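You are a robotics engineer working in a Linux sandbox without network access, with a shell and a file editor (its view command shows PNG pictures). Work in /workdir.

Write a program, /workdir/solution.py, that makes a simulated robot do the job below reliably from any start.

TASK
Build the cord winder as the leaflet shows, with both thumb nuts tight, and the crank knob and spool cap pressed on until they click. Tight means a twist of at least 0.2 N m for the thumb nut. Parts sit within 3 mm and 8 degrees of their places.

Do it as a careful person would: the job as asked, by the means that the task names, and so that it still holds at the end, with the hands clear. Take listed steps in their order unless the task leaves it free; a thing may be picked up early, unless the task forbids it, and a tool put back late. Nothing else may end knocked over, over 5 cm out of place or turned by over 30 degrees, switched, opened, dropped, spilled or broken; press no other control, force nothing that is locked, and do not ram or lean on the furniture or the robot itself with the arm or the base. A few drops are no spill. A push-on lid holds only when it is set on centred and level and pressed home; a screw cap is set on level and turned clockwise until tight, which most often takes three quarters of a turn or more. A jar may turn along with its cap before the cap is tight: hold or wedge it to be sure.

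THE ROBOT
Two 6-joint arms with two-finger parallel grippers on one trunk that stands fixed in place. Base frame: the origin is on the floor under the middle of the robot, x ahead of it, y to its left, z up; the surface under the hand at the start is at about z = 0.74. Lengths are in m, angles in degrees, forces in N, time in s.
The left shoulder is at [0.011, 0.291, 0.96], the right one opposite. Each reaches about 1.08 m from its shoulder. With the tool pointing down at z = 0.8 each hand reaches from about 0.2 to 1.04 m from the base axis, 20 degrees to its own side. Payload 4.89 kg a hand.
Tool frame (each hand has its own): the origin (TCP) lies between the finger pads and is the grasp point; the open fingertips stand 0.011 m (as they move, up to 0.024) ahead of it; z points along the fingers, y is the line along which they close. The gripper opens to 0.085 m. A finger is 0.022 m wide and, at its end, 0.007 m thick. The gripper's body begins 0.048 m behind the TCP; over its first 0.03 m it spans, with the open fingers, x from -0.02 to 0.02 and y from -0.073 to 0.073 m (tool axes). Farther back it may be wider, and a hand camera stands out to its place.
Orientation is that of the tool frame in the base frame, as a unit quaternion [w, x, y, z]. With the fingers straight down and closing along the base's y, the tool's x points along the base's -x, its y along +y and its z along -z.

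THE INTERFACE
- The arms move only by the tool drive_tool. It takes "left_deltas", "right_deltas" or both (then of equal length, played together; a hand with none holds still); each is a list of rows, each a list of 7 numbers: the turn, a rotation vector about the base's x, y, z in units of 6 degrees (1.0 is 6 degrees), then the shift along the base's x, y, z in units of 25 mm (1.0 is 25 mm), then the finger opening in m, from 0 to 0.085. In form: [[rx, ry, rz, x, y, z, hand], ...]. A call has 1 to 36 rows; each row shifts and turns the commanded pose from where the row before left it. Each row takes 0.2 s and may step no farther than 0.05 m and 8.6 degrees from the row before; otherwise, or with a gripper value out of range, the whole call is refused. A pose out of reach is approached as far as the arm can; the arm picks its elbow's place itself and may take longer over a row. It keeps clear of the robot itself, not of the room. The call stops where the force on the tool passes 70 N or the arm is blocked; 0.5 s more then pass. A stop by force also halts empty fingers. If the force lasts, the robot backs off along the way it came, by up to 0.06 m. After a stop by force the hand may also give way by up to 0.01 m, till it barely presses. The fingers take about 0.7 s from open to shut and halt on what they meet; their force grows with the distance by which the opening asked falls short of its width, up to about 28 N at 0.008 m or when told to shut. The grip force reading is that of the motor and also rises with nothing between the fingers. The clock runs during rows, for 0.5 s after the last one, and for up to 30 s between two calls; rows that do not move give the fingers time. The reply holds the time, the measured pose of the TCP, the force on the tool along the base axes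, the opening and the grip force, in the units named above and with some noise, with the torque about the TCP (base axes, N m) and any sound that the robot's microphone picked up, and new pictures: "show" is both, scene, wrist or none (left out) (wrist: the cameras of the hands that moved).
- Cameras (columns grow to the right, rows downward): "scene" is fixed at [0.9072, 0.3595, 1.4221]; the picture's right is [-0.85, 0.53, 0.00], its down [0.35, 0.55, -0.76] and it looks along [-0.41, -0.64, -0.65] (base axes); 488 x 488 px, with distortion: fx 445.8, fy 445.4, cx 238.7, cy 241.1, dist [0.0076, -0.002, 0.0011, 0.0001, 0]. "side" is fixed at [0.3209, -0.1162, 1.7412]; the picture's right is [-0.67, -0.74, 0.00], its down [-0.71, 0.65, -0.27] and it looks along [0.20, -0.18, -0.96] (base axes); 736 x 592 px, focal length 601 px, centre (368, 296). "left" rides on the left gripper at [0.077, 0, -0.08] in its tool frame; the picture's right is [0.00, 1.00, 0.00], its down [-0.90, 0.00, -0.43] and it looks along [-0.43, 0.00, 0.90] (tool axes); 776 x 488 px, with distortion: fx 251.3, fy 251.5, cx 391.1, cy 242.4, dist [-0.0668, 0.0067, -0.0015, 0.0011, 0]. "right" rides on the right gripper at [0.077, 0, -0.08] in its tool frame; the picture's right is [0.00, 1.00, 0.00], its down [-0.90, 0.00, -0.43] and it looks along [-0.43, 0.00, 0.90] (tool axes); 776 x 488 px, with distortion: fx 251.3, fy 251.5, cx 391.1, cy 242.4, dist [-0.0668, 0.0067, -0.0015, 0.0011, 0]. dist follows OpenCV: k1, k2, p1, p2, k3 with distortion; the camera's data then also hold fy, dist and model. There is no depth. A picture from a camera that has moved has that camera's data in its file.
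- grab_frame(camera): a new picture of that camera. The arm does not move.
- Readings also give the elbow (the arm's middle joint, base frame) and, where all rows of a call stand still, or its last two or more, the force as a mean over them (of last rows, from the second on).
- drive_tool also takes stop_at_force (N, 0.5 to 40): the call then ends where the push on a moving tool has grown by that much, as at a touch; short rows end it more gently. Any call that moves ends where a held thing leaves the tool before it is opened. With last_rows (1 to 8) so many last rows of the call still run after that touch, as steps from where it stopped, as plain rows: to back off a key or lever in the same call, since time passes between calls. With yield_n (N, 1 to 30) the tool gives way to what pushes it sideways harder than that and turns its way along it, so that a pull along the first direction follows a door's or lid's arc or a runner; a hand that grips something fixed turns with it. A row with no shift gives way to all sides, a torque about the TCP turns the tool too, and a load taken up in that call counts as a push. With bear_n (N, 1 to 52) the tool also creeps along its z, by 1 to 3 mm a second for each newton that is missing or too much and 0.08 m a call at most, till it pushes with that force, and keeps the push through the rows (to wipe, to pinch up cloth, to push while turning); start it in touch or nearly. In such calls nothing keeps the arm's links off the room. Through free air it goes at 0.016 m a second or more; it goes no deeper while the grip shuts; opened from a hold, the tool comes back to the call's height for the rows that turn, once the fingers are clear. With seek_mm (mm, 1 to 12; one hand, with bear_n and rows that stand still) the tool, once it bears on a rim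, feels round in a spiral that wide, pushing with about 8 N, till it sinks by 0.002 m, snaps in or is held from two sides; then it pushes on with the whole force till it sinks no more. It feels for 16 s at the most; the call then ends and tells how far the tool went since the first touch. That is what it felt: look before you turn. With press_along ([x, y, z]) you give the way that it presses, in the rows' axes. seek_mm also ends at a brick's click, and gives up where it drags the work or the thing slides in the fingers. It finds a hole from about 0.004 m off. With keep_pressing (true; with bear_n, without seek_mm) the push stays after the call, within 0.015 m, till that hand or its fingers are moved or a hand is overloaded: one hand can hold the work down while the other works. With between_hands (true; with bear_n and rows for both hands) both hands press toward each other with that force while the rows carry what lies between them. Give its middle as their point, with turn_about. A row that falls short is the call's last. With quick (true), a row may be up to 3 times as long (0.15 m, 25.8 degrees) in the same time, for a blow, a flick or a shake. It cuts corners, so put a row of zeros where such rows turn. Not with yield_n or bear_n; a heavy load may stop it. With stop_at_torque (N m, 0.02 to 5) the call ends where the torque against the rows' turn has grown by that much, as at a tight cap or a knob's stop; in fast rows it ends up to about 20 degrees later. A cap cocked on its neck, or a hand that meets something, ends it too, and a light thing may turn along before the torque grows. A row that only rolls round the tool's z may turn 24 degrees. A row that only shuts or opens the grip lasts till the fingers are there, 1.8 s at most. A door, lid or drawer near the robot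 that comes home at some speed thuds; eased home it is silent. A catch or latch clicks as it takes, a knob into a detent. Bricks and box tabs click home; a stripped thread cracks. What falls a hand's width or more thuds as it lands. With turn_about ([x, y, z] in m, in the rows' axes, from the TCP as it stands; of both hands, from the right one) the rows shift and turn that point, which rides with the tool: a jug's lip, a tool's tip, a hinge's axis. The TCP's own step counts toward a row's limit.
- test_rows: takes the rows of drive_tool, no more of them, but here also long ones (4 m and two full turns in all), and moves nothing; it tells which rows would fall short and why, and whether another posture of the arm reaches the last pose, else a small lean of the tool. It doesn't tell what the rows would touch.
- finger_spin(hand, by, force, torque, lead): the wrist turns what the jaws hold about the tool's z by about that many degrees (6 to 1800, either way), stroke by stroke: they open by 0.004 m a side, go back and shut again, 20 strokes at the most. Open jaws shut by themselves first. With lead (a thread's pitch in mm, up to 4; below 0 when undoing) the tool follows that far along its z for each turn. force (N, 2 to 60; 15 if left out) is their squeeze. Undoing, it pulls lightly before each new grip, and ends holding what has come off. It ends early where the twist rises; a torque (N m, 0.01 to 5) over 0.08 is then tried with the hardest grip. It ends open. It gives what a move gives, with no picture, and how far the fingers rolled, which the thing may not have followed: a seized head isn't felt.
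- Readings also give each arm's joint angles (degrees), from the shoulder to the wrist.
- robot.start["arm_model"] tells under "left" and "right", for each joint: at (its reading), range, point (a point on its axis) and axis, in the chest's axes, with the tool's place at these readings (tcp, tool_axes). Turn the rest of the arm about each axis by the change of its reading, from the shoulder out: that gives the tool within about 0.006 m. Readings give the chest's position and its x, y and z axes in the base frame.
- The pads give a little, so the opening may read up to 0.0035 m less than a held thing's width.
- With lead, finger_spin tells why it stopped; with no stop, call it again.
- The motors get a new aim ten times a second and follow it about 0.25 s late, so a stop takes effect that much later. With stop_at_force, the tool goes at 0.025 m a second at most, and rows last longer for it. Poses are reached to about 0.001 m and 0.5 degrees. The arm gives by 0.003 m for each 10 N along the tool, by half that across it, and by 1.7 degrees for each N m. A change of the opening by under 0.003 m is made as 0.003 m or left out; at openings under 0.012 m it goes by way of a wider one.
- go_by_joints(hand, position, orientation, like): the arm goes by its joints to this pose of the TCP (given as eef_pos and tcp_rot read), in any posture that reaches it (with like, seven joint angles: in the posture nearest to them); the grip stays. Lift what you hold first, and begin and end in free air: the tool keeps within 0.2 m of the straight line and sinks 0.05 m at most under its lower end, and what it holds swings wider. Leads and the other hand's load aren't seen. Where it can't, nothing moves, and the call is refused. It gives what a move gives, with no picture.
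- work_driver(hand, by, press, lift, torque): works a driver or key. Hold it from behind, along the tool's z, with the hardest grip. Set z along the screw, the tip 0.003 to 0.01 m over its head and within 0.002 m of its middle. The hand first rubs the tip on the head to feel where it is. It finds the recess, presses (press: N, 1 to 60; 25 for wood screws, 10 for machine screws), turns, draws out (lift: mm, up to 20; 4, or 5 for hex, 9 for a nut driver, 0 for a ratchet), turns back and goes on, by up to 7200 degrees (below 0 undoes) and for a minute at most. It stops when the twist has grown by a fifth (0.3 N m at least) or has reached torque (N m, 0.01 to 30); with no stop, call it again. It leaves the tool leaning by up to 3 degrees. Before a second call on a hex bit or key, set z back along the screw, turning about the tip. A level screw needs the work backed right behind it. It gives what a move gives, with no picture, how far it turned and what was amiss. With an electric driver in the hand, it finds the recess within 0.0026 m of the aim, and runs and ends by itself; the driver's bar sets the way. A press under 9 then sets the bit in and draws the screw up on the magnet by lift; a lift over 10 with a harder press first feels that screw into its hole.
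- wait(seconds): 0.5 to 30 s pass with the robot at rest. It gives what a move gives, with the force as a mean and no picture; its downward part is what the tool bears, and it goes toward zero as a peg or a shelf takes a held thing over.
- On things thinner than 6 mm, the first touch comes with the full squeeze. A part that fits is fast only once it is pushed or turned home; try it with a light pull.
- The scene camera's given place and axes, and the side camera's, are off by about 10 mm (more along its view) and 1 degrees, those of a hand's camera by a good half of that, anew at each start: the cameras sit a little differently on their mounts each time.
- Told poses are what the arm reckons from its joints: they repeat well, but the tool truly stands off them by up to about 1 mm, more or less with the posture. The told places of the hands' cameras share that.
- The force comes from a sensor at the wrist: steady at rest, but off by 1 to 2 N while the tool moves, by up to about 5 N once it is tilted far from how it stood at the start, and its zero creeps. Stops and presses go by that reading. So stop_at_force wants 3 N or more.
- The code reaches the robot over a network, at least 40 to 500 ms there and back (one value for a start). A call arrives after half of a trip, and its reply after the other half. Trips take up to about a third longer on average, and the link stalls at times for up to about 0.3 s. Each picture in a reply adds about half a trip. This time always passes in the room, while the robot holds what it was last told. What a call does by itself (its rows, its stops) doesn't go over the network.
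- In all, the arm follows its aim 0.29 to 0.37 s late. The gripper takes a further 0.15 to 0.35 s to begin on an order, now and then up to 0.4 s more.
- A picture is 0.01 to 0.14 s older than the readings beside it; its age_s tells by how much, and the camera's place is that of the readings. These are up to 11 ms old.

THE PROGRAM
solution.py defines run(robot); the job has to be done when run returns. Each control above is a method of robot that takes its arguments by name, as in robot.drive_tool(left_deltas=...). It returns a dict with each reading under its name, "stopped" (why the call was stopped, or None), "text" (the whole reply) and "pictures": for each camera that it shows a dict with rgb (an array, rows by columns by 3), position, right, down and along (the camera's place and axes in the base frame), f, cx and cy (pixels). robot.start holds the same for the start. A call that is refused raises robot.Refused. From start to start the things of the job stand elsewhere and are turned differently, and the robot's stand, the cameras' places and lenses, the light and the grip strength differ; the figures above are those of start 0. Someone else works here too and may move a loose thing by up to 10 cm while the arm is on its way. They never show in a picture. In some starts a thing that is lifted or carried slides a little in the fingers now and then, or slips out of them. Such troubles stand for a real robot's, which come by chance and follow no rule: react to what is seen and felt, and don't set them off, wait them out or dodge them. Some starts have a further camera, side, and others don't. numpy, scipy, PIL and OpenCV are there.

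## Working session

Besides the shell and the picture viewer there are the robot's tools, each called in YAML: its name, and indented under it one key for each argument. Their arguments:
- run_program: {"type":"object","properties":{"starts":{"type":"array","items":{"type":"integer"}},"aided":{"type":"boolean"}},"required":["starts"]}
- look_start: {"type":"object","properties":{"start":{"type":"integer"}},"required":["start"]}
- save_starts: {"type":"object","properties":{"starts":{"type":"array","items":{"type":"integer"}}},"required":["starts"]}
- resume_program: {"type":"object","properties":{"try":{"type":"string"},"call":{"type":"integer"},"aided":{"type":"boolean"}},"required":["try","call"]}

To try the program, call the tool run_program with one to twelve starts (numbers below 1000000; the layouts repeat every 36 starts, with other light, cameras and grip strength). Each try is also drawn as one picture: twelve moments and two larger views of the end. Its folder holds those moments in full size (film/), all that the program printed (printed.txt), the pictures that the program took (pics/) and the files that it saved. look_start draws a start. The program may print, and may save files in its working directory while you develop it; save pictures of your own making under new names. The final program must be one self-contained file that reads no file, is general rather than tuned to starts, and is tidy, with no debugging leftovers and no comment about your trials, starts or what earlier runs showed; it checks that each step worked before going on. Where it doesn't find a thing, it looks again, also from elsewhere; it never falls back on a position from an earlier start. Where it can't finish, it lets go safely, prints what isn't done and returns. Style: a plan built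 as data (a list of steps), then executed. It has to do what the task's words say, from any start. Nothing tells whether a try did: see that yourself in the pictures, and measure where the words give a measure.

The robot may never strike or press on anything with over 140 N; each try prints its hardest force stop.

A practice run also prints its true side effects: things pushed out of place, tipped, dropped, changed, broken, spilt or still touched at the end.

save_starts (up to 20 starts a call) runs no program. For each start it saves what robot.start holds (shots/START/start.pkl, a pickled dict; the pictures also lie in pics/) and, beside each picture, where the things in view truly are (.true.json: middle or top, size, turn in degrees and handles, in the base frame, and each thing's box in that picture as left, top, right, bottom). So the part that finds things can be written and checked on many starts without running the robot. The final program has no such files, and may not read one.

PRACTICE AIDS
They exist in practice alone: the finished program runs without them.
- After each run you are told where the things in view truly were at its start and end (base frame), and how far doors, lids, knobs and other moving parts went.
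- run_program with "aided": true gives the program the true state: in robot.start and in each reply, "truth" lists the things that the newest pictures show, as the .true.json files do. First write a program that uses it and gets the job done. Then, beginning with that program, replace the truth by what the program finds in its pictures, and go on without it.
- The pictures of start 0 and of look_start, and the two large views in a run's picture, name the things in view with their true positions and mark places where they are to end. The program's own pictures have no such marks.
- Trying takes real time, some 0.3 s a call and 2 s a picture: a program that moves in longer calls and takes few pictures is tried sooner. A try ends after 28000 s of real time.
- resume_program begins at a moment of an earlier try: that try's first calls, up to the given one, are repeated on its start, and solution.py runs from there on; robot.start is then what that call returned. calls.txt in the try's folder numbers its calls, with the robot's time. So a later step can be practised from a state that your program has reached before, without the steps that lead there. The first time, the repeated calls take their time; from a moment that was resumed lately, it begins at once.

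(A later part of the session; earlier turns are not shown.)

run_program:
  starts: [132,133,134,135,136,137,138,139]

```text
start 132: the program ran to its end; ended at 1269 s after 433 calls; force stops 0; side effects: none; picture: runs/031_start132/film.png
truly, at the start (base frame, m): winder base middle [0.831, -0.219, 0.764], turned 90.0 degrees; large gear middle [0.858, 0.12, 0.758], turned 121.0 degrees; idler gear middle [0.941, -0.306, 0.745], turned -102.0 degrees; spindle gear middle [0.927, -0.397, 0.778], turned 21.0 degrees; gear bridge middle [0.702, -0.467, 0.745], turned -49.0 degrees; crank middle [0.869, -0.554, 0.755], turned -91.0 degrees; empty spool middle [0.717, -0.236, 0.76], turned -89.0 degrees; cord guide middle [0.865, -0.642, 0.766], turned 123.0 degrees; thumb nut middle [0.829, -0.038, 0.747], turned 121.0 degrees; thumb nut middle [0.946, 0.136, 0.747], turned -2.0 degrees; crank knob middle [0.97, -0.531, 0.754], turned 129.0 degrees; spool cap middle [0.965, -0.464, 0.747], turned 173.0 degrees; blue lock plunger middle [0.775, 0.295, 0.756], turned -108.0 degrees; green lock plunger middle [0.755, 0.365, 0.756], turned -84.0 degrees; yellow lock plunger middle [0.855, 0.29, 0.756], turned -75.0 degrees; white lock plunger middle [0.835, 0.365, 0.756], turned -80.0 degrees
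truly, at the end (base frame, m): winder base middle [0.831, -0.22, 0.764], turned 91.0 degrees; large gear middle [0.832, -0.268, 0.774], turned 90.0 degrees; idler gear middle [0.831, -0.221, 0.76], turned 137.0 degrees; spindle gear middle [0.83, -0.188, 0.793], turned 31.0 degrees; gear bridge middle [0.831, -0.238, 0.772], turned 91.0 degrees; crank middle [0.832, -0.285, 0.794], turned -89.0 degrees; empty spool middle [0.831, -0.189, 0.799], turned -29.0 degrees; cord guide middle [0.83, -0.105, 0.78], turned 90.0 degrees; thumb nut middle [0.832, -0.331, 0.784], turned 173.0 degrees; thumb nut middle [0.83, -0.143, 0.784], turned 73.0 degrees; crank knob middle [0.833, -0.305, 0.806], turned 127.0 degrees; spool cap middle [0.83, -0.188, 0.828], turned -175.0 degrees; mug middle [0.08, -0.8, 0.907], turned 110.0 degrees
#162 Setback: the fingers did not close on the thumb nut as they should.
#192 Setback: the thumb nut does not find its seat.
#217 Setback: the thumb nut does not find its seat.
#242 Setback: the thumb nut does not find its seat.
#405 Setback: the cord guide has slid in the fingers.
#431 The cord winder is built.

start 133: the program ran to its end; ended at 846 s after 168 calls; force stops 0; side effects: none; picture: runs/031_start133/film.png
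truly, at the start (base frame, m): winder base middle [0.857, -0.245, 0.764], turned -92.0 degrees; large gear middle [1.021, -0.025, 0.758], turned 166.0 degrees; idler gear middle [0.9, 0.058, 0.745], turned 149.0 degrees; spindle gear middle [0.808, -0.049, 0.778], turned -131.0 degrees; gear bridge middle [0.73, -0.147, 0.745], turned -97.0 degrees; crank middle [0.647, -0.439, 0.755], turned 12.0 degrees; empty spool middle [0.686, -0.309, 0.76], turned 119.0 degrees; cord guide middle [0.806, -0.599, 0.766], turned -34.0 degrees; thumb nut middle [0.975, 0.158, 0.747], turned -23.0 degrees; thumb nut middle [0.861, -0.035, 0.747], turned -4.0 degrees; crank knob middle [0.75, -0.299, 0.754], turned -118.0 degrees; spool cap middle [0.94, -0.263, 0.747], turned 53.0 degrees; blue lock plunger middle [0.775, 0.345, 0.756], turned -108.0 degrees; green lock plunger middle [0.755, 0.415, 0.756], turned -84.0 degrees
truly, at the end (base frame, m): winder base middle [0.857, -0.245, 0.764], turned -92.0 degrees; large gear middle [1.077, -0.004, 0.758], turned 171.0 degrees; idler gear middle [0.9, 0.058, 0.745], turned 149.0 degrees; spindle gear middle [0.808, -0.049, 0.778], turned -131.0 degrees; gear bridge middle [0.73, -0.147, 0.745], turned -97.0 degrees; crank middle [0.647, -0.439, 0.755], turned 12.0 degrees; empty spool middle [0.686, -0.309, 0.76], turned 119.0 degrees; cord guide middle [0.806, -0.599, 0.766], turned -34.0 degrees; thumb nut middle [0.975, 0.158, 0.747], turned -23.0 degrees; thumb nut middle [0.861, -0.035, 0.747], turned -4.0 degrees; crank knob middle [0.75, -0.299, 0.754], turned -118.0 degrees; spool cap middle [0.94, -0.263, 0.747], turned 53.0 degrees; mug middle [0.08, -0.75, 0.907], turned 110.0 degrees
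#22 Setback: the large gear is not where it was.
#36 Setback: the fingers could not get round the large gear.
#49 Setback: the fingers could not get round the large gear.
#62 Setback: the fingers could not get round the large gear.
#75 Setback: the fingers could not get round the large gear.
#88 Setback: the fingers could not get round the large gear.
#101 Setback: the fingers could not get round the large gear.
#114 Setback: the fingers could not get round the large gear.
#127 Setback: the fingers could not get round the large gear.
#140 Setback: the fingers could not get round the large gear.
#153 Setback: the fingers could not get round the large gear.
#166 Setback: the fingers could not get round the large gear.
#166 Stopped: no attempt worked. Not done: put_on large gear, put_on spindle gear, put_on idler gear, put_on bridge, screw_on thumb nut, screw_on thumb nut, put_on crank, press_on crank knob, put_on spool, press_on spool cap, put_on cord guide, inspect winder

start 134: the program ran to its end; ended at 848 s after 277 calls; force stops 0; side effects: none; picture: runs/031_start134/film.png
truly, at the start (base frame, m): winder base middle [0.462, -0.284, 0.764], turned -103.0 degrees; large gear middle [0.475, -0.03, 0.758], turned 50.0 degrees; idler gear middle [0.757, -0.156, 0.745], turned -1.0 degrees; spindle gear middle [0.638, -0.305, 0.778], turned 31.0 degrees; gear bridge middle [0.58, -0.258, 0.745], turned -89.0 degrees; crank middle [0.721, -0.461, 0.755], turned 85.0 degrees; empty spool middle [0.714, -0.372, 0.76], turned 117.0 degrees; cord guide middle [0.635, -0.505, 0.766], turned 27.0 degrees; thumb nut middle [0.689, -0.176, 0.747], turned 103.0 degrees; thumb nut middle [0.807, -0.264, 0.747], turned 131.0 degrees; crank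 knob middle [0.658, -0.227, 0.754], turned -101.0 degrees; spool cap middle [0.847, -0.555, 0.747], turned -152.0 degrees
truly, at the end (base frame, m): winder base middle [0.461, -0.283, 0.764], turned -103.0 degrees; large gear middle [0.472, -0.238, 0.774], turned -103.0 degrees; idler gear middle [0.461, -0.283, 0.76], turned -58.0 degrees; spindle gear middle [0.454, -0.315, 0.793], turned 15.0 degrees; gear bridge middle [0.465, -0.266, 0.772], turned -103.0 degrees; crank middle [0.476, -0.221, 0.794], turned 76.0 degrees; empty spool middle [0.454, -0.315, 0.799], turned 135.0 degrees; cord guide middle [0.435, -0.395, 0.78], turned 77.0 degrees; thumb nut middle [0.487, -0.175, 0.784], turned -35.0 degrees; thumb nut middle [0.444, -0.358, 0.784], turned 104.0 degrees; crank knob middle [0.481, -0.201, 0.806], turned -97.0 degrees; spool cap middle [0.454, -0.315, 0.828], turned -144.0 degrees; nest plate middle [0.578, 0.605, 0.747], turned -92.0 degrees; green lock plunger middle [0.605, 0.415, 0.756], turned -84.0 degrees; blue lock plunger middle [0.625, 0.345, 0.756], turned -108.0 degrees; white lock plunger middle [0.685, 0.415, 0.756], turned -80.0 degrees
#275 The cord winder is built.

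start 135: the program ran to its end; ended at 898 s after 322 calls; force stops 0; side effects: none; picture: runs/031_start135/film.png
truly, at the start (base frame, m): winder base middle [0.696, -0.326, 0.764], turned 89.0 degrees; large gear middle [0.574, 0.06, 0.758], turned 103.0 degrees; idler gear middle [0.718, -0.025, 0.745], turned 85.0 degrees; spindle gear middle [0.548, -0.08, 0.778], turned 29.0 degrees; gear bridge middle [0.492, -0.224, 0.745], turned -89.0 degrees; crank middle [0.547, -0.573, 0.755], turned -9.0 degrees; empty spool middle [0.481, -0.491, 0.76], turned 147.0 degrees; cord guide middle [0.803, -0.536, 0.766], turned -115.0 degrees; thumb nut middle [0.698, -0.123, 0.747], turned -50.0 degrees; thumb nut middle [0.781, -0.344, 0.747], turned -93.0 degrees; crank knob middle [0.554, -0.181, 0.754], turned -35.0 degrees; spool cap middle [0.538, -0.412, 0.747], turned 74.0 degrees; blue lock plunger middle [0.625, 0.345, 0.756], turned -108.0 degrees; yellow lock plunger middle [0.705, 0.34, 0.756], turned -75.0 degrees; leaflet middle [0.935, -0.302, 0.873], turned -89.0 degrees
truly, at the end (base frame, m): winder base middle [0.695, -0.327, 0.764], turned 89.0 degrees; large gear middle [0.694, -0.374, 0.774], turned 26.0 degrees; idler gear middle [0.695, -0.327, 0.76], turned 76.0 degrees; spindle gear middle [0.696, -0.295, 0.793], turned 91.0 degrees; gear bridge middle [0.694, -0.344, 0.772], turned 89.0 degrees; crank middle [0.693, -0.391, 0.794], turned -93.0 degrees; empty spool middle [0.696, -0.295, 0.799], turned -93.0 degrees; cord guide middle [0.697, -0.212, 0.78], turned -91.0 degrees; thumb nut middle [0.693, -0.438, 0.784], turned -14.0 degrees; thumb nut middle [0.697, -0.25, 0.784], turned 20.0 degrees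; crank knob middle [0.692, -0.411, 0.806], turned -9.0 degrees; spool cap middle [0.696, -0.295, 0.828], turned 80.0 degrees; nest plate middle [0.578, 0.605, 0.747], turned -92.0 degrees; green lock plunger middle [0.605, 0.415, 0.756], turned -84.0 degrees; blue lock plunger middle [0.625, 0.345, 0.756], turned -108.0 degrees; white lock plunger middle [0.685, 0.415, 0.756], turned -80.0 degrees
#86 Setback: the thumb nut slipped from the fingers.
#220 Setback: the crank is not where it was.
#320 The cord winder is built.

start 136: the program ran to its end; ended at 894 s after 310 calls; force stops 0; side effects: none; picture: runs/031_start136/film.png
truly, at the start (base frame, m): winder base middle [0.707, -0.253, 0.764], turned 11.0 degrees; large gear middle [0.905, -0.076, 0.758], turned 103.0 degrees; idler gear middle [0.916, 0.016, 0.745], turned -138.0 degrees; spindle gear middle [0.722, -0.121, 0.778], turned -57.0 degrees; gear bridge middle [0.696, -0.4, 0.745], turned 0.0 degrees; crank middle [0.804, -0.494, 0.755], turned 24.0 degrees; empty spool middle [0.907, -0.213, 0.76], turned -172.0 degrees; cord guide middle [0.571, -0.536, 0.766], turned -21.0 degrees; thumb nut middle [1.008, -0.016, 0.747], turned 118.0 degrees; thumb nut middle [0.803, 0.119, 0.747], turned -45.0 degrees; crank knob middle [0.531, -0.418, 0.754], turned 90.0 degrees; spool cap middle [0.853, -0.61, 0.747], turned 130.0 degrees; blue lock plunger middle [0.725, 0.295, 0.756], turned -108.0 degrees; green lock plunger middle [0.705, 0.365, 0.756], turned -84.0 degrees; yellow lock plunger middle [0.805, 0.29, 0.756], turned -75.0 degrees; white lock plunger middle [0.785, 0.365, 0.756], turned -80.0 degrees
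truly, at the end (base frame, m): winder base middle [0.707, -0.253, 0.764], turned 12.0 degrees; large gear middle [0.661, -0.263, 0.774], turned -169.0 degrees; idler gear middle [0.706, -0.254, 0.76], turned -124.0 degrees; spindle gear middle [0.738, -0.247, 0.793], turned -107.0 degrees; gear bridge middle [0.69, -0.257, 0.772], turned 12.0 degrees; crank middle [0.644, -0.267, 0.794], turned -167.0 degrees; empty spool middle [0.738, -0.247, 0.799], turned 133.0 degrees; cord guide middle [0.819, -0.23, 0.78], turned 12.0 degrees; thumb nut middle [0.782, -0.238, 0.784], turned 86.0 degrees; thumb nut middle [0.598, -0.276, 0.784], turned 39.0 degrees; crank knob middle [0.625, -0.272, 0.806], turned 148.0 degrees; spool cap middle [0.738, -0.247, 0.828], turned 162.0 degrees; nest plate middle [0.678, 0.555, 0.747], turned -92.0 degrees
#308 The cord winder is built.

start 137: the program ran to its end; ended at 930 s after 320 calls; force stops 0; side effects: none; picture: runs/031_start137/film.png
truly, at the start (base frame, m): winder base middle [0.781, -0.242, 0.764], turned 98.0 degrees; large gear middle [0.61, 0.161, 0.758], turned 98.0 degrees; idler gear middle [0.857, 0.113, 0.745], turned -108.0 degrees; spindle gear middle [0.707, -0.007, 0.778], turned 124.0 degrees; gear bridge middle [0.529, -0.189, 0.745], turned 52.0 degrees; crank middle [0.678, -0.574, 0.755], turned -175.0 degrees; empty spool middle [0.571, -0.477, 0.76], turned 149.0 degrees; cord guide middle [0.514, -0.339, 0.766], turned 47.0 degrees; thumb nut middle [0.809, -0.022, 0.747], turned -16.0 degrees; thumb nut middle [0.583, 0.02, 0.747], turned -123.0 degrees; crank knob middle [0.813, -0.415, 0.754], turned -147.0 degrees; spool cap middle [0.702, -0.415, 0.747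], turned 6.0 degrees; blue lock plunger middle [0.625, 0.345, 0.756], turned -108.0 degrees; yellow lock plunger middle [0.705, 0.34, 0.756], turned -75.0 degrees; green lock plunger middle [0.605, 0.415, 0.756], turned -84.0 degrees; white lock plunger middle [0.685, 0.415, 0.756], turned -80.0 degrees
truly, at the end (base frame, m): winder base middle [0.781, -0.242, 0.764], turned 98.0 degrees; large gear middle [0.788, -0.288, 0.774], turned -25.0 degrees; idler gear middle [0.781, -0.242, 0.76], turned -109.0 degrees; gear bridge middle [0.784, -0.258, 0.772], turned 98.0 degrees; crank middle [0.791, -0.305, 0.794], turned -81.0 degrees; empty spool middle [0.777, -0.21, 0.799], turned -143.0 degrees; cord guide middle [0.765, -0.128, 0.78], turned 99.0 degrees; thumb nut middle [0.77, -0.166, 0.784], turned 13.0 degrees; thumb nut middle [0.797, -0.352, 0.784], turned -103.0 degrees; crank knob middle [0.794, -0.325, 0.806], turned -141.0 degrees; spool cap middle [0.777, -0.21, 0.828], turned 6.0 degrees; nest plate middle [0.578, 0.605, 0.747], turned -92.0 degrees; green lock plunger middle [0.605, 0.415, 0.756], turned -84.0 degrees; blue lock plunger middle [0.625, 0.345, 0.756], turned -108.0 degrees; white lock plunger middle [0.685, 0.415, 0.756], turned -80.0 degrees
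#67 Setback: the fingers did not close on the idler gear as they should.
#287 Setback: the cord guide is not where it was.
#318 The cord winder is built.

start 138: the program ran to its end; ended at 948 s after 328 calls; force stops 0; side effects: none; picture: runs/031_start138/film.png
truly, at the start (base frame, m): winder base middle [0.751, -0.236, 0.764], turned -90.0 degrees; large gear middle [0.634, 0.153, 0.758], turned -24.0 degrees; idler gear middle [0.914, 0.079, 0.745], turned -16.0 degrees; spindle gear middle [0.87, -0.056, 0.778], turned 9.0 degrees; gear bridge middle [0.551, -0.109, 0.745], turned -129.0 degrees; crank middle [0.598, -0.407, 0.755], turned 36.0 degrees; empty spool middle [0.843, -0.567, 0.76], turned 178.0 degrees; cord guide middle [0.642, -0.341, 0.766], turned 146.0 degrees; thumb nut middle [0.789, -0.037, 0.747], turned -40.0 degrees; thumb nut middle [0.898, -0.272, 0.747], turned -138.0 degrees; crank knob middle [0.548, -0.247, 0.754], turned -38.0 degrees; spool cap middle [0.837, -0.332, 0.747], turned 166.0 degrees
truly, at the end (base frame, m): winder base middle [0.752, -0.236, 0.764], turned -90.0 degrees; large gear middle [0.752, -0.19, 0.774], turned 90.0 degrees; idler gear middle [0.752, -0.236, 0.76], turned 10.0 degrees; spindle gear middle [0.752, -0.268, 0.793], turned 29.0 degrees; gear bridge middle [0.752, -0.219, 0.772], turned -90.0 degrees; crank middle [0.752, -0.173, 0.794], turned 89.0 degrees; empty spool middle [0.752, -0.268, 0.799], turned -148.0 degrees; cord guide middle [0.752, -0.351, 0.78], turned 90.0 degrees; thumb nut middle [0.751, -0.125, 0.784], turned 11.0 degrees; thumb nut middle [0.752, -0.313, 0.784], turned -102.0 degrees; crank knob middle [0.752, -0.152, 0.806],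 turned -33.0 degrees; spool cap middle [0.752, -0.268, 0.828], turned 162.0 degrees; mug middle [0.03, -0.75, 0.907], turned 110.0 degrees; nest plate middle [0.678, 0.605, 0.747], turned -92.0 degrees
#25 Setback: the large gear slipped from the fingers.
#46 Setback: the large gear slipped from the fingers.
#326 The cord winder is built.

start 139: the program ran to its end; ended at 847 s after 296 calls; force stops 0; side effects: none; picture: runs/031_start139/film.png
truly, at the start (base frame, m): winder base middle [0.797, -0.204, 0.764], turned -85.0 degrees; large gear middle [0.906, -0.098, 0.758], turned -111.0 degrees; idler gear middle [0.658, -0.115, 0.745], turned -32.0 degrees; spindle gear middle [0.61, 0.025, 0.778], turned 107.0 degrees; gear bridge middle [0.616, -0.344, 0.745], turned 145.0 degrees; crank middle [0.898, -0.195, 0.755], turned 33.0 degrees; empty spool middle [0.674, -0.211, 0.76], turned -67.0 degrees; cord guide middle [0.733, -0.499, 0.766], turned -95.0 degrees; thumb nut middle [0.904, -0.03, 0.747], turned -104.0 degrees; thumb nut middle [0.783, 0.115, 0.747], turned -70.0 degrees; crank knob middle [0.828, -0.393, 0.754], turned 179.0 degrees; spool cap middle [0.878, -0.464, 0.747], turned 56.0 degrees; blue lock plunger middle [0.725, 0.345, 0.756], turned -108.0 degrees; green lock plunger middle [0.705, 0.415, 0.756], turned -84.0 degrees; yellow lock plunger middle [0.805, 0.34, 0.756], turned -75.0 degrees; white lock plunger middle [0.785, 0.415, 0.756], turned -80.0 degrees
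truly, at the end (base frame, m): winder base middle [0.797, -0.205, 0.764], turned -86.0 degrees; large gear middle [0.793, -0.159, 0.774], turned -86.0 degrees; idler gear middle [0.796, -0.204, 0.76], turned -40.0 degrees; spindle gear middle [0.799, -0.237, 0.793], turned 93.0 degrees; gear bridge middle [0.795, -0.189, 0.772], turned -86.0 degrees; crank middle [0.792, -0.142, 0.794], turned 93.0 degrees; empty spool middle [0.799, -0.237, 0.799], turned -28.0 degrees; cord guide middle [0.805, -0.32, 0.78], turned -86.0 degrees; thumb nut middle [0.802, -0.282, 0.784], turned -37.0 degrees; thumb nut middle [0.788, -0.094, 0.784], turned -32.0 degrees; crank knob middle [0.791, -0.121, 0.806], turned -169.0 degrees; spool cap middle [0.799, -0.237, 0.828], turned 71.0 degrees; mug middle [0.03, -0.75, 0.907], turned 110.0 degrees; nest plate middle [0.678, 0.605, 0.747], turned -92.0 degrees
#51 Setback: the idler gear is not where it was.
#294 The cord winder is built.
```

```bash
cd /workdir; ls runs | tail -20; tail -80 runs/031_start133/dev.log; cat runs/031_start133/printed.txt | tail -30
```

```text
029_start124
029_start125
029_start126
029_start127
029_start128
029_start129
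029_start130
029_start131
030_start11
030_start128
030_start130
030_start20
031_start132
031_start133
031_start134
031_start135
031_start136
031_start137
031_start138
031_start139
#0 t0 STEP draw_near base cpu 0 rss 90
#14 t36 survey [-0.4  6.9  7.3  6.5  1.6  1. ] [ 0.3 -1.6 -3.2  8.4  6.4 -5.6] 13 missing []
#14 t36 STEP study_base base cpu 37 rss 239
#17 t80  mount [-0.3 -1.7 -3.   8.2  6.8 -5. ]
#17 t80 STEP put_on large gear cpu 40 rss 260
#18 t84  grasp large gear left drawback 20 lean 45 roll 155
#20 t97  recognise large gear  [-3.1  0.8 39.8] 0.64
#20 t97  grasp large gear left drawback 20 lean 45 roll 155
#22 t104    drive_ left {'stop_at_force': 6} [1012.2  -19.1  827. ] F [-2.4  0.6  1.1] w41.2   
#22 t104  recognise large gear SETBACK [0.1 2.4 0.1] 0.05
#22 t104 PRINT Setback: the large gear is not where it was.
#27 t126  base [-0.2 -0.1  0. ] 0.62
#32 t145    drive_ right {'stop_at_force': 6} [907.9 -87.  824.3] F [ 0.1  0.2 -0.3] w85.1   
#34 t152    drive_ right {'stop_at_force': 6} [885.7 -54.9 819. ] F [ 0.2  1.3 -0.6] w85.1   
#36 t158    drive_ right {'stop_at_force': 6} [869.  -19.9 835.8] F [ 0.  -0.3 -1.4] w85.1   
#36 t158  examined large gear [1078.   -2.  746.] -> [1078.1   -3.7  758.2] lean 0 agr 0.53 
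#36 t158 PRINT Setback: the fingers could not get round the large gear.
#40 t192  base [ 0.2 -0.1  0. ] 0.61
#45 t210    drive_ right {'stop_at_force': 6} [869.2 -20.3 835.1] F [-0.2  0.9 -0.4] w85.1   
#47 t217    drive_ right {'stop_at_force': 6} [884.7 -55.1 819. ] F [-0.7  0.4 -0.9] w85.1   
#49 t224    drive_ right {'stop_at_force': 6} [908.  -87.  824.4] F [-0.1  0.4 -0.4] w85.1   
#49 t224  examined large gear [1078.   -2.  746.] -> [1078.1   -3.6  758.2] lean 0 agr 0.52 
#49 t224 PRINT Setback: the fingers could not get round the large gear.
#53 t258  base [-0.1  0.1 -0.1] 0.62
#58 t277    drive_ right {'stop_at_force': 6} [907.6 -87.4 824.1] F [-0.1  1.6 -0.7] w85.1   
#60 t284    drive_ right {'stop_at_force': 6} [884.9 -55.3 819.5] F [ 0.4  1.5 -0.7] w85.1   
#62 t290    drive_ right {'stop_at_force': 6} [870.  -20.2 835.4] F [ 0.3  0.9 -0.8] w85.1   
#62 t290  examined large gear [1078.   -2.  746.] -> [1078.    -3.5  758.2] lean 0 agr 0.56 
#62 t290 PRINT Setback: the fingers could not get round the large gear.
#66 t325  base [-0.1  0.1  0. ] 0.61
#71 t344    drive_ right {'stop_at_force': 6} [869.7 -20.2 836. ] F [ 0.   0.8 -0.6] w85.1   
#73 t351    drive_ right {'stop_at_force': 6} [884.6 -55.3 819.2] F [0.2 0.9 0. ] w85.1   
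#75 t358    drive_ right {'stop_at_force': 6} [908.4 -87.9 824.2] F [ 0.1  1.2 -0.1] w85.1   
#75 t358  examined large gear [1078.   -2.  746.] -> [1077.9   -3.5  758.2] lean 0 agr 0.56 
#75 t358 PRINT Setback: the fingers could not get round the large gear.
#79 t394  base [ 0.2 -0.1  0. ] 0.62
#84 t414    drive_ right {'stop_at_force': 6} [908.4 -88.  823.6] F [-0.6  0.5 -0.4] w85.1   
#86 t421    drive_ right {'stop_at_force': 6} [884.2 -55.9 819.2] F [0.7 1.4 0.4] w85.1   
#88 t427    drive_ right {'stop_at_force': 6} [869.2 -20.7 835.5] F [-0.4  0.6 -0.4] w85.1   
#88 t427  examined large gear [1078.   -2.  746.] -> [1078.    -3.7  758.2] lean 0 agr 0.56 
#88 t427 PRINT Setback: the fingers could not get round the large gear.
#92 t461  base [-0.1  0.   0. ] 0.62
#97 t480    drive_ right {'stop_at_force': 6} [869.  -21.1 835.5] F [-0.5  1.  -0.5] w85.1   
#99 t487    drive_ right {'stop_at_force': 6} [884.6 -55.9 818.8] F [ 0.3  1.6 -0.2] w85.1   
#101 t493    drive_ right {'stop_at_force': 6} [908.6 -87.7 824.2] F [ 0.1  0.1 -0.8] w85.1   
#101 t493  examined large gear [1078.   -2.  746.] -> [1077.8   -3.6  758.2] lean 0 agr 0.55 
#101 t493 PRINT Setback: the fingers could not get round the large gear.
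#105 t528  base [ 0.  0. -0.] 0.63
#110 t547    drive_ right {'stop_at_force': 6} [908.7 -87.8 825.1] F [-0.6  1.7 -0.8] w85.1   
#112 t554    drive_ right {'stop_at_force': 6} [885.2 -55.8 819.5] F [-0.1  1.  -1.1] w85.1   
#114 t560    drive_ right {'stop_at_force': 6} [869.3 -20.7 835.8] F [ 0.2  0.9 -0.8] w85.1   
#114 t560  examined large gear [1078.   -2.  746.] -> [1078.    -3.5  758.2] lean 0 agr 0.50 
#114 t560 PRINT Setback: the fingers could not get round the large gear.
#118 t593  base [-0.   0.1 -0. ] 0.64
#123 t611    drive_ right {'stop_at_force': 6} [869.4 -20.5 835.6] F [0.6 1.4 0.2] w85.1   
#125 t618    drive_ right {'stop_at_force': 6} [884.7 -55.4 818.7] F [ 0.5  1.3 -0.6] w85.1   
#127 t625    drive_ right {'stop_at_force': 6} [908.4 -87.7 824.7] F [0.  1.2 0.1] w85.1   
#127 t625  examined large gear [1078.   -2.  746.] -> [1077.9   -3.6  758.2] lean 0 agr 0.56 
#127 t625 PRINT Setback: the fingers could not get round the large gear.
#131 t658  base [ 0.  -0.1  0. ] 0.62
#136 t677    drive_ right {'stop_at_force': 6} [908.7 -88.5 824.3] F [ 0.3  1.9 -0.8] w85.1   
#138 t684    drive_ right {'stop_at_force': 6} [884.3 -56.2 819.1] F [ 0.6  0.8 -0.3] w85.1   
#140 t690    drive_ right {'stop_at_force': 6} [869.  -20.7 835.5] F [0.1 1.6 0.4] w85.1   
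#140 t690  examined large gear [1078.   -2.  746.] -> [1078.    -3.5  758.2] lean 0 agr 0.55 
#140 t690 PRINT Setback: the fingers could not get round the large gear.
#144 t722  base [-0.  0. -0.] 0.62
#149 t741    drive_ right {'stop_at_force': 6} [869.4 -20.8 836. ] F [0.1 1.6 0.1] w85.1   
#151 t748    drive_ right {'stop_at_force': 6} [884.2 -55.5 819. ] F [ 0.3  1.9 -0.6] w85.1   
#153 t755    drive_ right {'stop_at_force': 6} [908.2 -87.8 824.2] F [-0.5  1.4 -0.4] w85.1   
#153 t755  examined large gear [1078.   -2.  746.] -> [1078.    -3.7  758.2] lean 0 agr 0.52 
#153 t755 PRINT Setback: the fingers could not get round the large gear.
#157 t788  base [0.1 0.  0. ] 0.62
#162 t807    drive_ right {'stop_at_force': 6} [908.1 -88.4 824.4] F [-0.4  0.9 -0.5] w85.1   
#164 t814    drive_ right {'stop_at_force': 6} [884.  -56.  819.3] F [-0.2  1.3 -0.9] w85.1   
#166 t820    drive_ right {'stop_at_force': 6} [868.6 -20.8 836.1] F [ 0.1  1.6 -0.8] w85.1   
#166 t820  examined large gear [1078.   -2.  746.] -> [1078.    -3.6  758.2] lean 0 agr 0.54 
#166 t820 PRINT Setback: the fingers could not get round the large gear.
#166 t820 PRINT Stopped: no attempt worked. Not done: put_on large gear, put_on spindle gear, put_on idler gear, put_on bridge, screw_on thumb nut, screw_on thumb nut, put_on crank, press_on crank knob, put_on spool, press_on spool cap, put_on cord guide, inspect winder
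#168 t846 END cpu 291
#22 Setback: the large gear is not where it was.
#36 Setback: the fingers could not get round the large gear.
#49 Setback: the fingers could not get round the large gear.
#62 Setback: the fingers could not get round the large gear.
#75 Setback: the fingers could not get round the large gear.
#88 Setback: the fingers could not get round the large gear.
#101 Setback: the fingers could not get round the large gear.
#114 Setback: the fingers could not get round the large gear.
#127 Setback: the fingers could not get round the large gear.
#140 Setback: the fingers could not get round the large gear.
#153 Setback: the fingers could not get round the large gear.
#166 Setback: the fingers could not get round the large gear.
#166 Stopped: no attempt worked. Not done: put_on large gear, put_on spindle gear, put_on idler gear, put_on bridge, screw_on thumb nut, screw_on thumb nut, put_on crank, press_on crank knob, put_on spool, press_on spool cap, put_on cord guide, inspect winder
```

```bash
cd /workdir; wc -l src/*.py; cat src/e_planning.py
```

```text
  324 src/a_geometry.py
  256 src/b_vision.py
  249 src/c_finding.py
  154 src/d_hand.py
  178 src/e_planning.py
  333 src/f_bench.py
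  362 src/g_build.py
 1856 total


# ---------------------------------------------------------------- grasps and free space

CLUTTER_HEIGHT = 0.085
SAFE_HEIGHT = TABLE + CLUTTER_HEIGHT + 8 * MM
FINGER_ROOM, RELEASE_ROOM = 24 * MM, 10 * MM
LEANS = (-40, -30, -20, -10, 0, 10, 20, 30, 40, 45, 50)


class Grip(NamedTuple):
    """Where the pads may bear on a part: the width between them, and a stretch of an axis (all in mm)."""
    width: float
    low: float
    high: float
    turns: tuple = range(0, 360, 10)    # the tool's turns about the axis
    axis: np.ndarray = pose()           # the frame, in the part's own, whose z is that axis


# A part is built in with its first grip; the others serve to move it or to stand it up.
GRIPS = {
    "base": [Grip(17.6, 15, 27, axis=pose((x * MM, 0, 0))) for x in STUDS],
    "large gear": [Grip(17.6, 11.8, 22.5), Grip(55.2, 1.8, 10)],
    "spindle gear": [Grip(16, 11.8, 22.5), Grip(27.2, 1.8, 10)],
    "idler gear": [Grip(43.2, 1.8, 10, range(9, 360, 18))],
    "bridge": [Grip(31.7, 1.8, 10, (0, 180)),
               Grip(10, -14, 14, (0, 180), nudged(pose(), (0, 0, 5 * MM, np.pi / 2, 0, 0)))],
    "thumb nut": [Grip(25.4, 3, 14)],
    "crank": [Grip(23.8, 2, 14, (0, 180)), Grip(56.8, 2, 14, (90, 270), pose((16.5 * MM, 0, 0)))],
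    "crank knob": [Grip(18.6, 7, 24)],
    "spool": [Grip(45.8, 1.2, 3), Grip(45.8, 37.1, 40.2)],
    "spool cap": [Grip(23.7, 3, 11.8)],
    "cord guide": [Grip(23.9, 5, 22, (0, 180)), Grip(18, 5, 22, (90, 270))],
}


class Grasp(NamedTuple):
    """The tool's pose in a part's frame and the width between the pads. A grasp for building has no drawback."""
    tool: np.ndarray
    width: float
    drawback: float = 0
    room: float = FINGER_ROOM

    @property
    def opening(self):
        return min(self.width + self.room, WIDE_OPEN)


@functools.cache
def upright_grasps(kind):
    grip = GRIPS[kind][0]
    place = (grip.low * MM + fingertip(grip.width * MM)) * UP
    return [Grasp(grip.axis @ tool_pose(place, turn), grip.width * MM) for turn in grip.turns]


def way_up(axis):
    """The way up, in the tool's frame, that comes nearest to a held part's axis and keeps the gripper off the table."""
    lean = np.clip(np.arctan2(axis[0], abs(axis[1]) - axis[2]), *np.radians((LEANS[0], LEANS[-1])))
    side = np.clip(axis[1], -0.6, 0.6)
    return np.array([np.sin(lean), side / np.sqrt(1 - side ** 2), -np.cos(lean)]) * np.sqrt(1 - side ** 2)


def pinch(part, grip, axes):
    """The grasp with these tool axes that holds a part best as it lies and lets it be stood up best, or None."""
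    tips = np.array([(x, 0, z) for x in np.arange(-10, 11, 2.5) for z in (0, 2, 4, 6, 9, 12)]) * MM
    line = apply(part.frame @ grip.axis, np.linspace(grip.low, grip.high, 12)[:, None] * MM * UP)
    middle, half, axis = line.mean(0), grip.width / 2 * MM, part.frame[:3, 2] @ axes
    line, body = ((points - middle) @ axes for points in (line, apply(part.frame, part.shape.skin)))

    def clearance(up):
        return tips @ up - np.abs(up[:2]) @ (11 * MM, half + 18 * MM) - (body @ up).min() - 1.5 * MM

    def between_pads(points, across, along):
        offsets = points - tips[:, None]
        return (np.abs(offsets[..., 0]) < across * MM) & (offsets[..., 2] < along * MM)

    near = body[(np.abs(body[:, 0]) < 30 * MM) & (np.abs(body[:, 1]) < half + 30 * MM)]
    blocked = (between_pads(near[np.abs(near[:, 1]) > half + 1.2 * MM], 12.5, 1.2).any(1)
               | (near[:, 2].min() - tips[:, 2] < -68 * MM) | (clearance(axes[2]) < 0))
    covered = between_pads(line, 9, -1.5).mean(1) * max(1, (grip.high - grip.low) / 7)
    up = way_up(axis)
    costs = (12 * np.maximum(0, 1 - covered) + np.maximum(0, -clearance(up)) / (2 * MM)
             + (np.abs(tips[:, 0]) - np.minimum(tips[:, 2], 6 * MM)) / (10 * MM))
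    costs[blocked | (covered < 0.3)] = np.inf
    if costs.min() == np.inf:
        return None
    lean, lean_after, left_over = np.degrees(np.arccos(np.clip((-axes[2, 2], -up[2], up @ axis), -1, 1)))
    tool = pose(middle, axes=axes) @ pose(tips[costs.argmin()] - fingertip(2 * half) * UP)
    return Grasp(inverse(part.frame) @ tool, 2 * half, 10 + costs.min() + (lean + lean_after) / 12 + left_over / 3)


def pinches(part):
    """The grasps of a part as it lies, with the tool leaning about the line along which it closes."""
    for grip in GRIPS[part.kind]:
        for turn in grip.turns:
            closing = (part.frame @ grip.axis)[:3, :3] @ heading(turn + 90)
            down = unit(closing[2] * closing - UP)
            for lean in LEANS if abs(closing[2]) < 0.6 else ():
                leaning = Rotation.from_euler("y", lean, degrees=True).as_matrix()
                grasp = pinch(part, grip, np.c_[np.cross(closing, down), closing, down] @ leaning)
                if grasp:
                    yield grasp


class Terrain:
    """The height of all that stands on the table; what is not known by name counts as high as a carton."""

    def __init__(self, things, clutter):
        known = np.full(WORK_AREA.counts * 2, TABLE, np.float32)
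        for thing in things:
            points = apply(thing.frame, thing.shape.skin)
            np.maximum.at(known, WORK_AREA.cells(points, 2), np.float32(points[:, 2]))
        cluttered = np.float32(TABLE + CLUTTER_HEIGHT * clutter.repeat(2, 0).repeat(2, 1))
        self.heights = {(0, False): known, (0, True): np.maximum(known, cluttered)}

    def grown(self, margin, wary):
        """The greatest height within the margin of each cell; only the wary count the clutter."""
        if (margin, wary) not in self.heights:
            size = 2 * round(2 * margin / CELL) + 1
            form = cv2.getStructuringElement(cv2.MORPH_ELLIPSE if size < 30 else cv2.MORPH_RECT, (size, size))
            self.heights[margin, wary] = cv2.dilate(self.heights[0, wary], form)
        return self.heights[margin, wary]

    def room(self, points, margin, wary=True):
        """How far each point lies above what stands within the margin of it."""
        return points[:, 2] - self.grown(margin, wary)[WORK_AREA.cells(points, 2)]

    def crowding(self, points, margins=(4 * MM, 10 * MM, 16 * MM, 24 * MM)):
        """Grows with the number of points that come near something."""
        cells = WORK_AREA.cells(points, 2)
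        return sum(np.log1p((points[:, 2] < self.grown(margin, True)[cells]).sum()) * weight
                   for margin, weight in zip(margins, (3, 1.5, 0.7, 0.3)))

    def hazard(self, hand, tool, opening, headroom=0.1):
        """A measure of the risk in bringing the tool straight down to this pose; infinite if it cannot be done."""
        slack, arm = hand.fold(tool)
        roll = abs(hand.roll(tool))
        if roll > 164 or not hand.reaches(tool, 6 * MM) or not hand.reaches(raised(tool, headroom)):
            return np.inf
        points = apply(tool, gripper(round(opening / MM)).skin[::2])
        if self.room(points, 2 * MM, False).min() < 0 or self.room(arm, 50 * MM, False).min() < 55 * MM:
            return np.inf
        return (self.crowding(points) + 5 * (self.room(arm, 60 * MM).min() < 70 * MM)
                + max(0, 25 - slack / MM) / 6 + (roll / 150) ** 2)

    def lift(self, hand, tool, margin):
        """How far the tool must rise to pass over all within the margin; an empty hand clears unseen clutter too."""
        body = apply(tool, gripper(round(hand.opening / MM)).skin[::3])
        if hand.load:
            body = np.vstack([body, apply(tool @ hand.hold, hand.load.shape.skin)])
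        room = min(self.room(body, margin).min(), self.room(hand.fold(tool)[1], 50 * MM + margin / 2).min() - 55 * MM)
        if hand.load:
            return max(0, 0.75 * margin - room)
        return max(0, 2 * margin - room, SAFE_HEIGHT - body[:, 2].min())

    def way_by(self, hand, via, goal, margin):
        """The share of a way over a point between that lies out of reach, its greatest height, and its waypoints."""
        first = [hand.aim] + hand.between(hand.aim, via, 20 * MM)
        steps = first + hand.between(via, goal, 20 * MM)
        heights = [tool[2, 3] + self.lift(hand, tool, margin) for tool in steps]
        hull = ConvexHull([*enumerate(heights), (0, 0), (len(steps) - 1, 0)])
        peaks = sorted(index for index in hull.vertices if index < len(steps))
        heights = np.interp(range(len(steps)), peaks, np.take(heights, peaks))
        steps = [raised(tool, height - tool[2, 3]) for tool, height in zip(steps, heights)]
        waypoints = [steps[index] for index in sorted({*peaks, len(first) - 1})]
        return np.mean([not hand.reaches(tool) for tool in steps]), heights.max(), waypoints

    def route(self, hand, goal):
        """The waypoints of the lowest safe way to a point straight above the goal, closer by things if reach asks."""
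        straight, routes = [hand.aim] + hand.between(hand.aim, goal, 20 * MM), []
        for margin in (20 * MM, 12 * MM, 6 * MM, 2 * MM):
            for inward in (0, 0.06, 0.12, 0.2) if len(straight) > 4 else (0,):
                via = pose((-inward, 0, 0)) @ straight[len(straight) // 2]
                beyond, height, waypoints = self.way_by(hand, via, goal, margin)
                routes.append(((beyond, height + 0.3 * inward), waypoints))
            if cheapest(routes)[0][0] == 0:
                break
        return cheapest(routes)[1]
```

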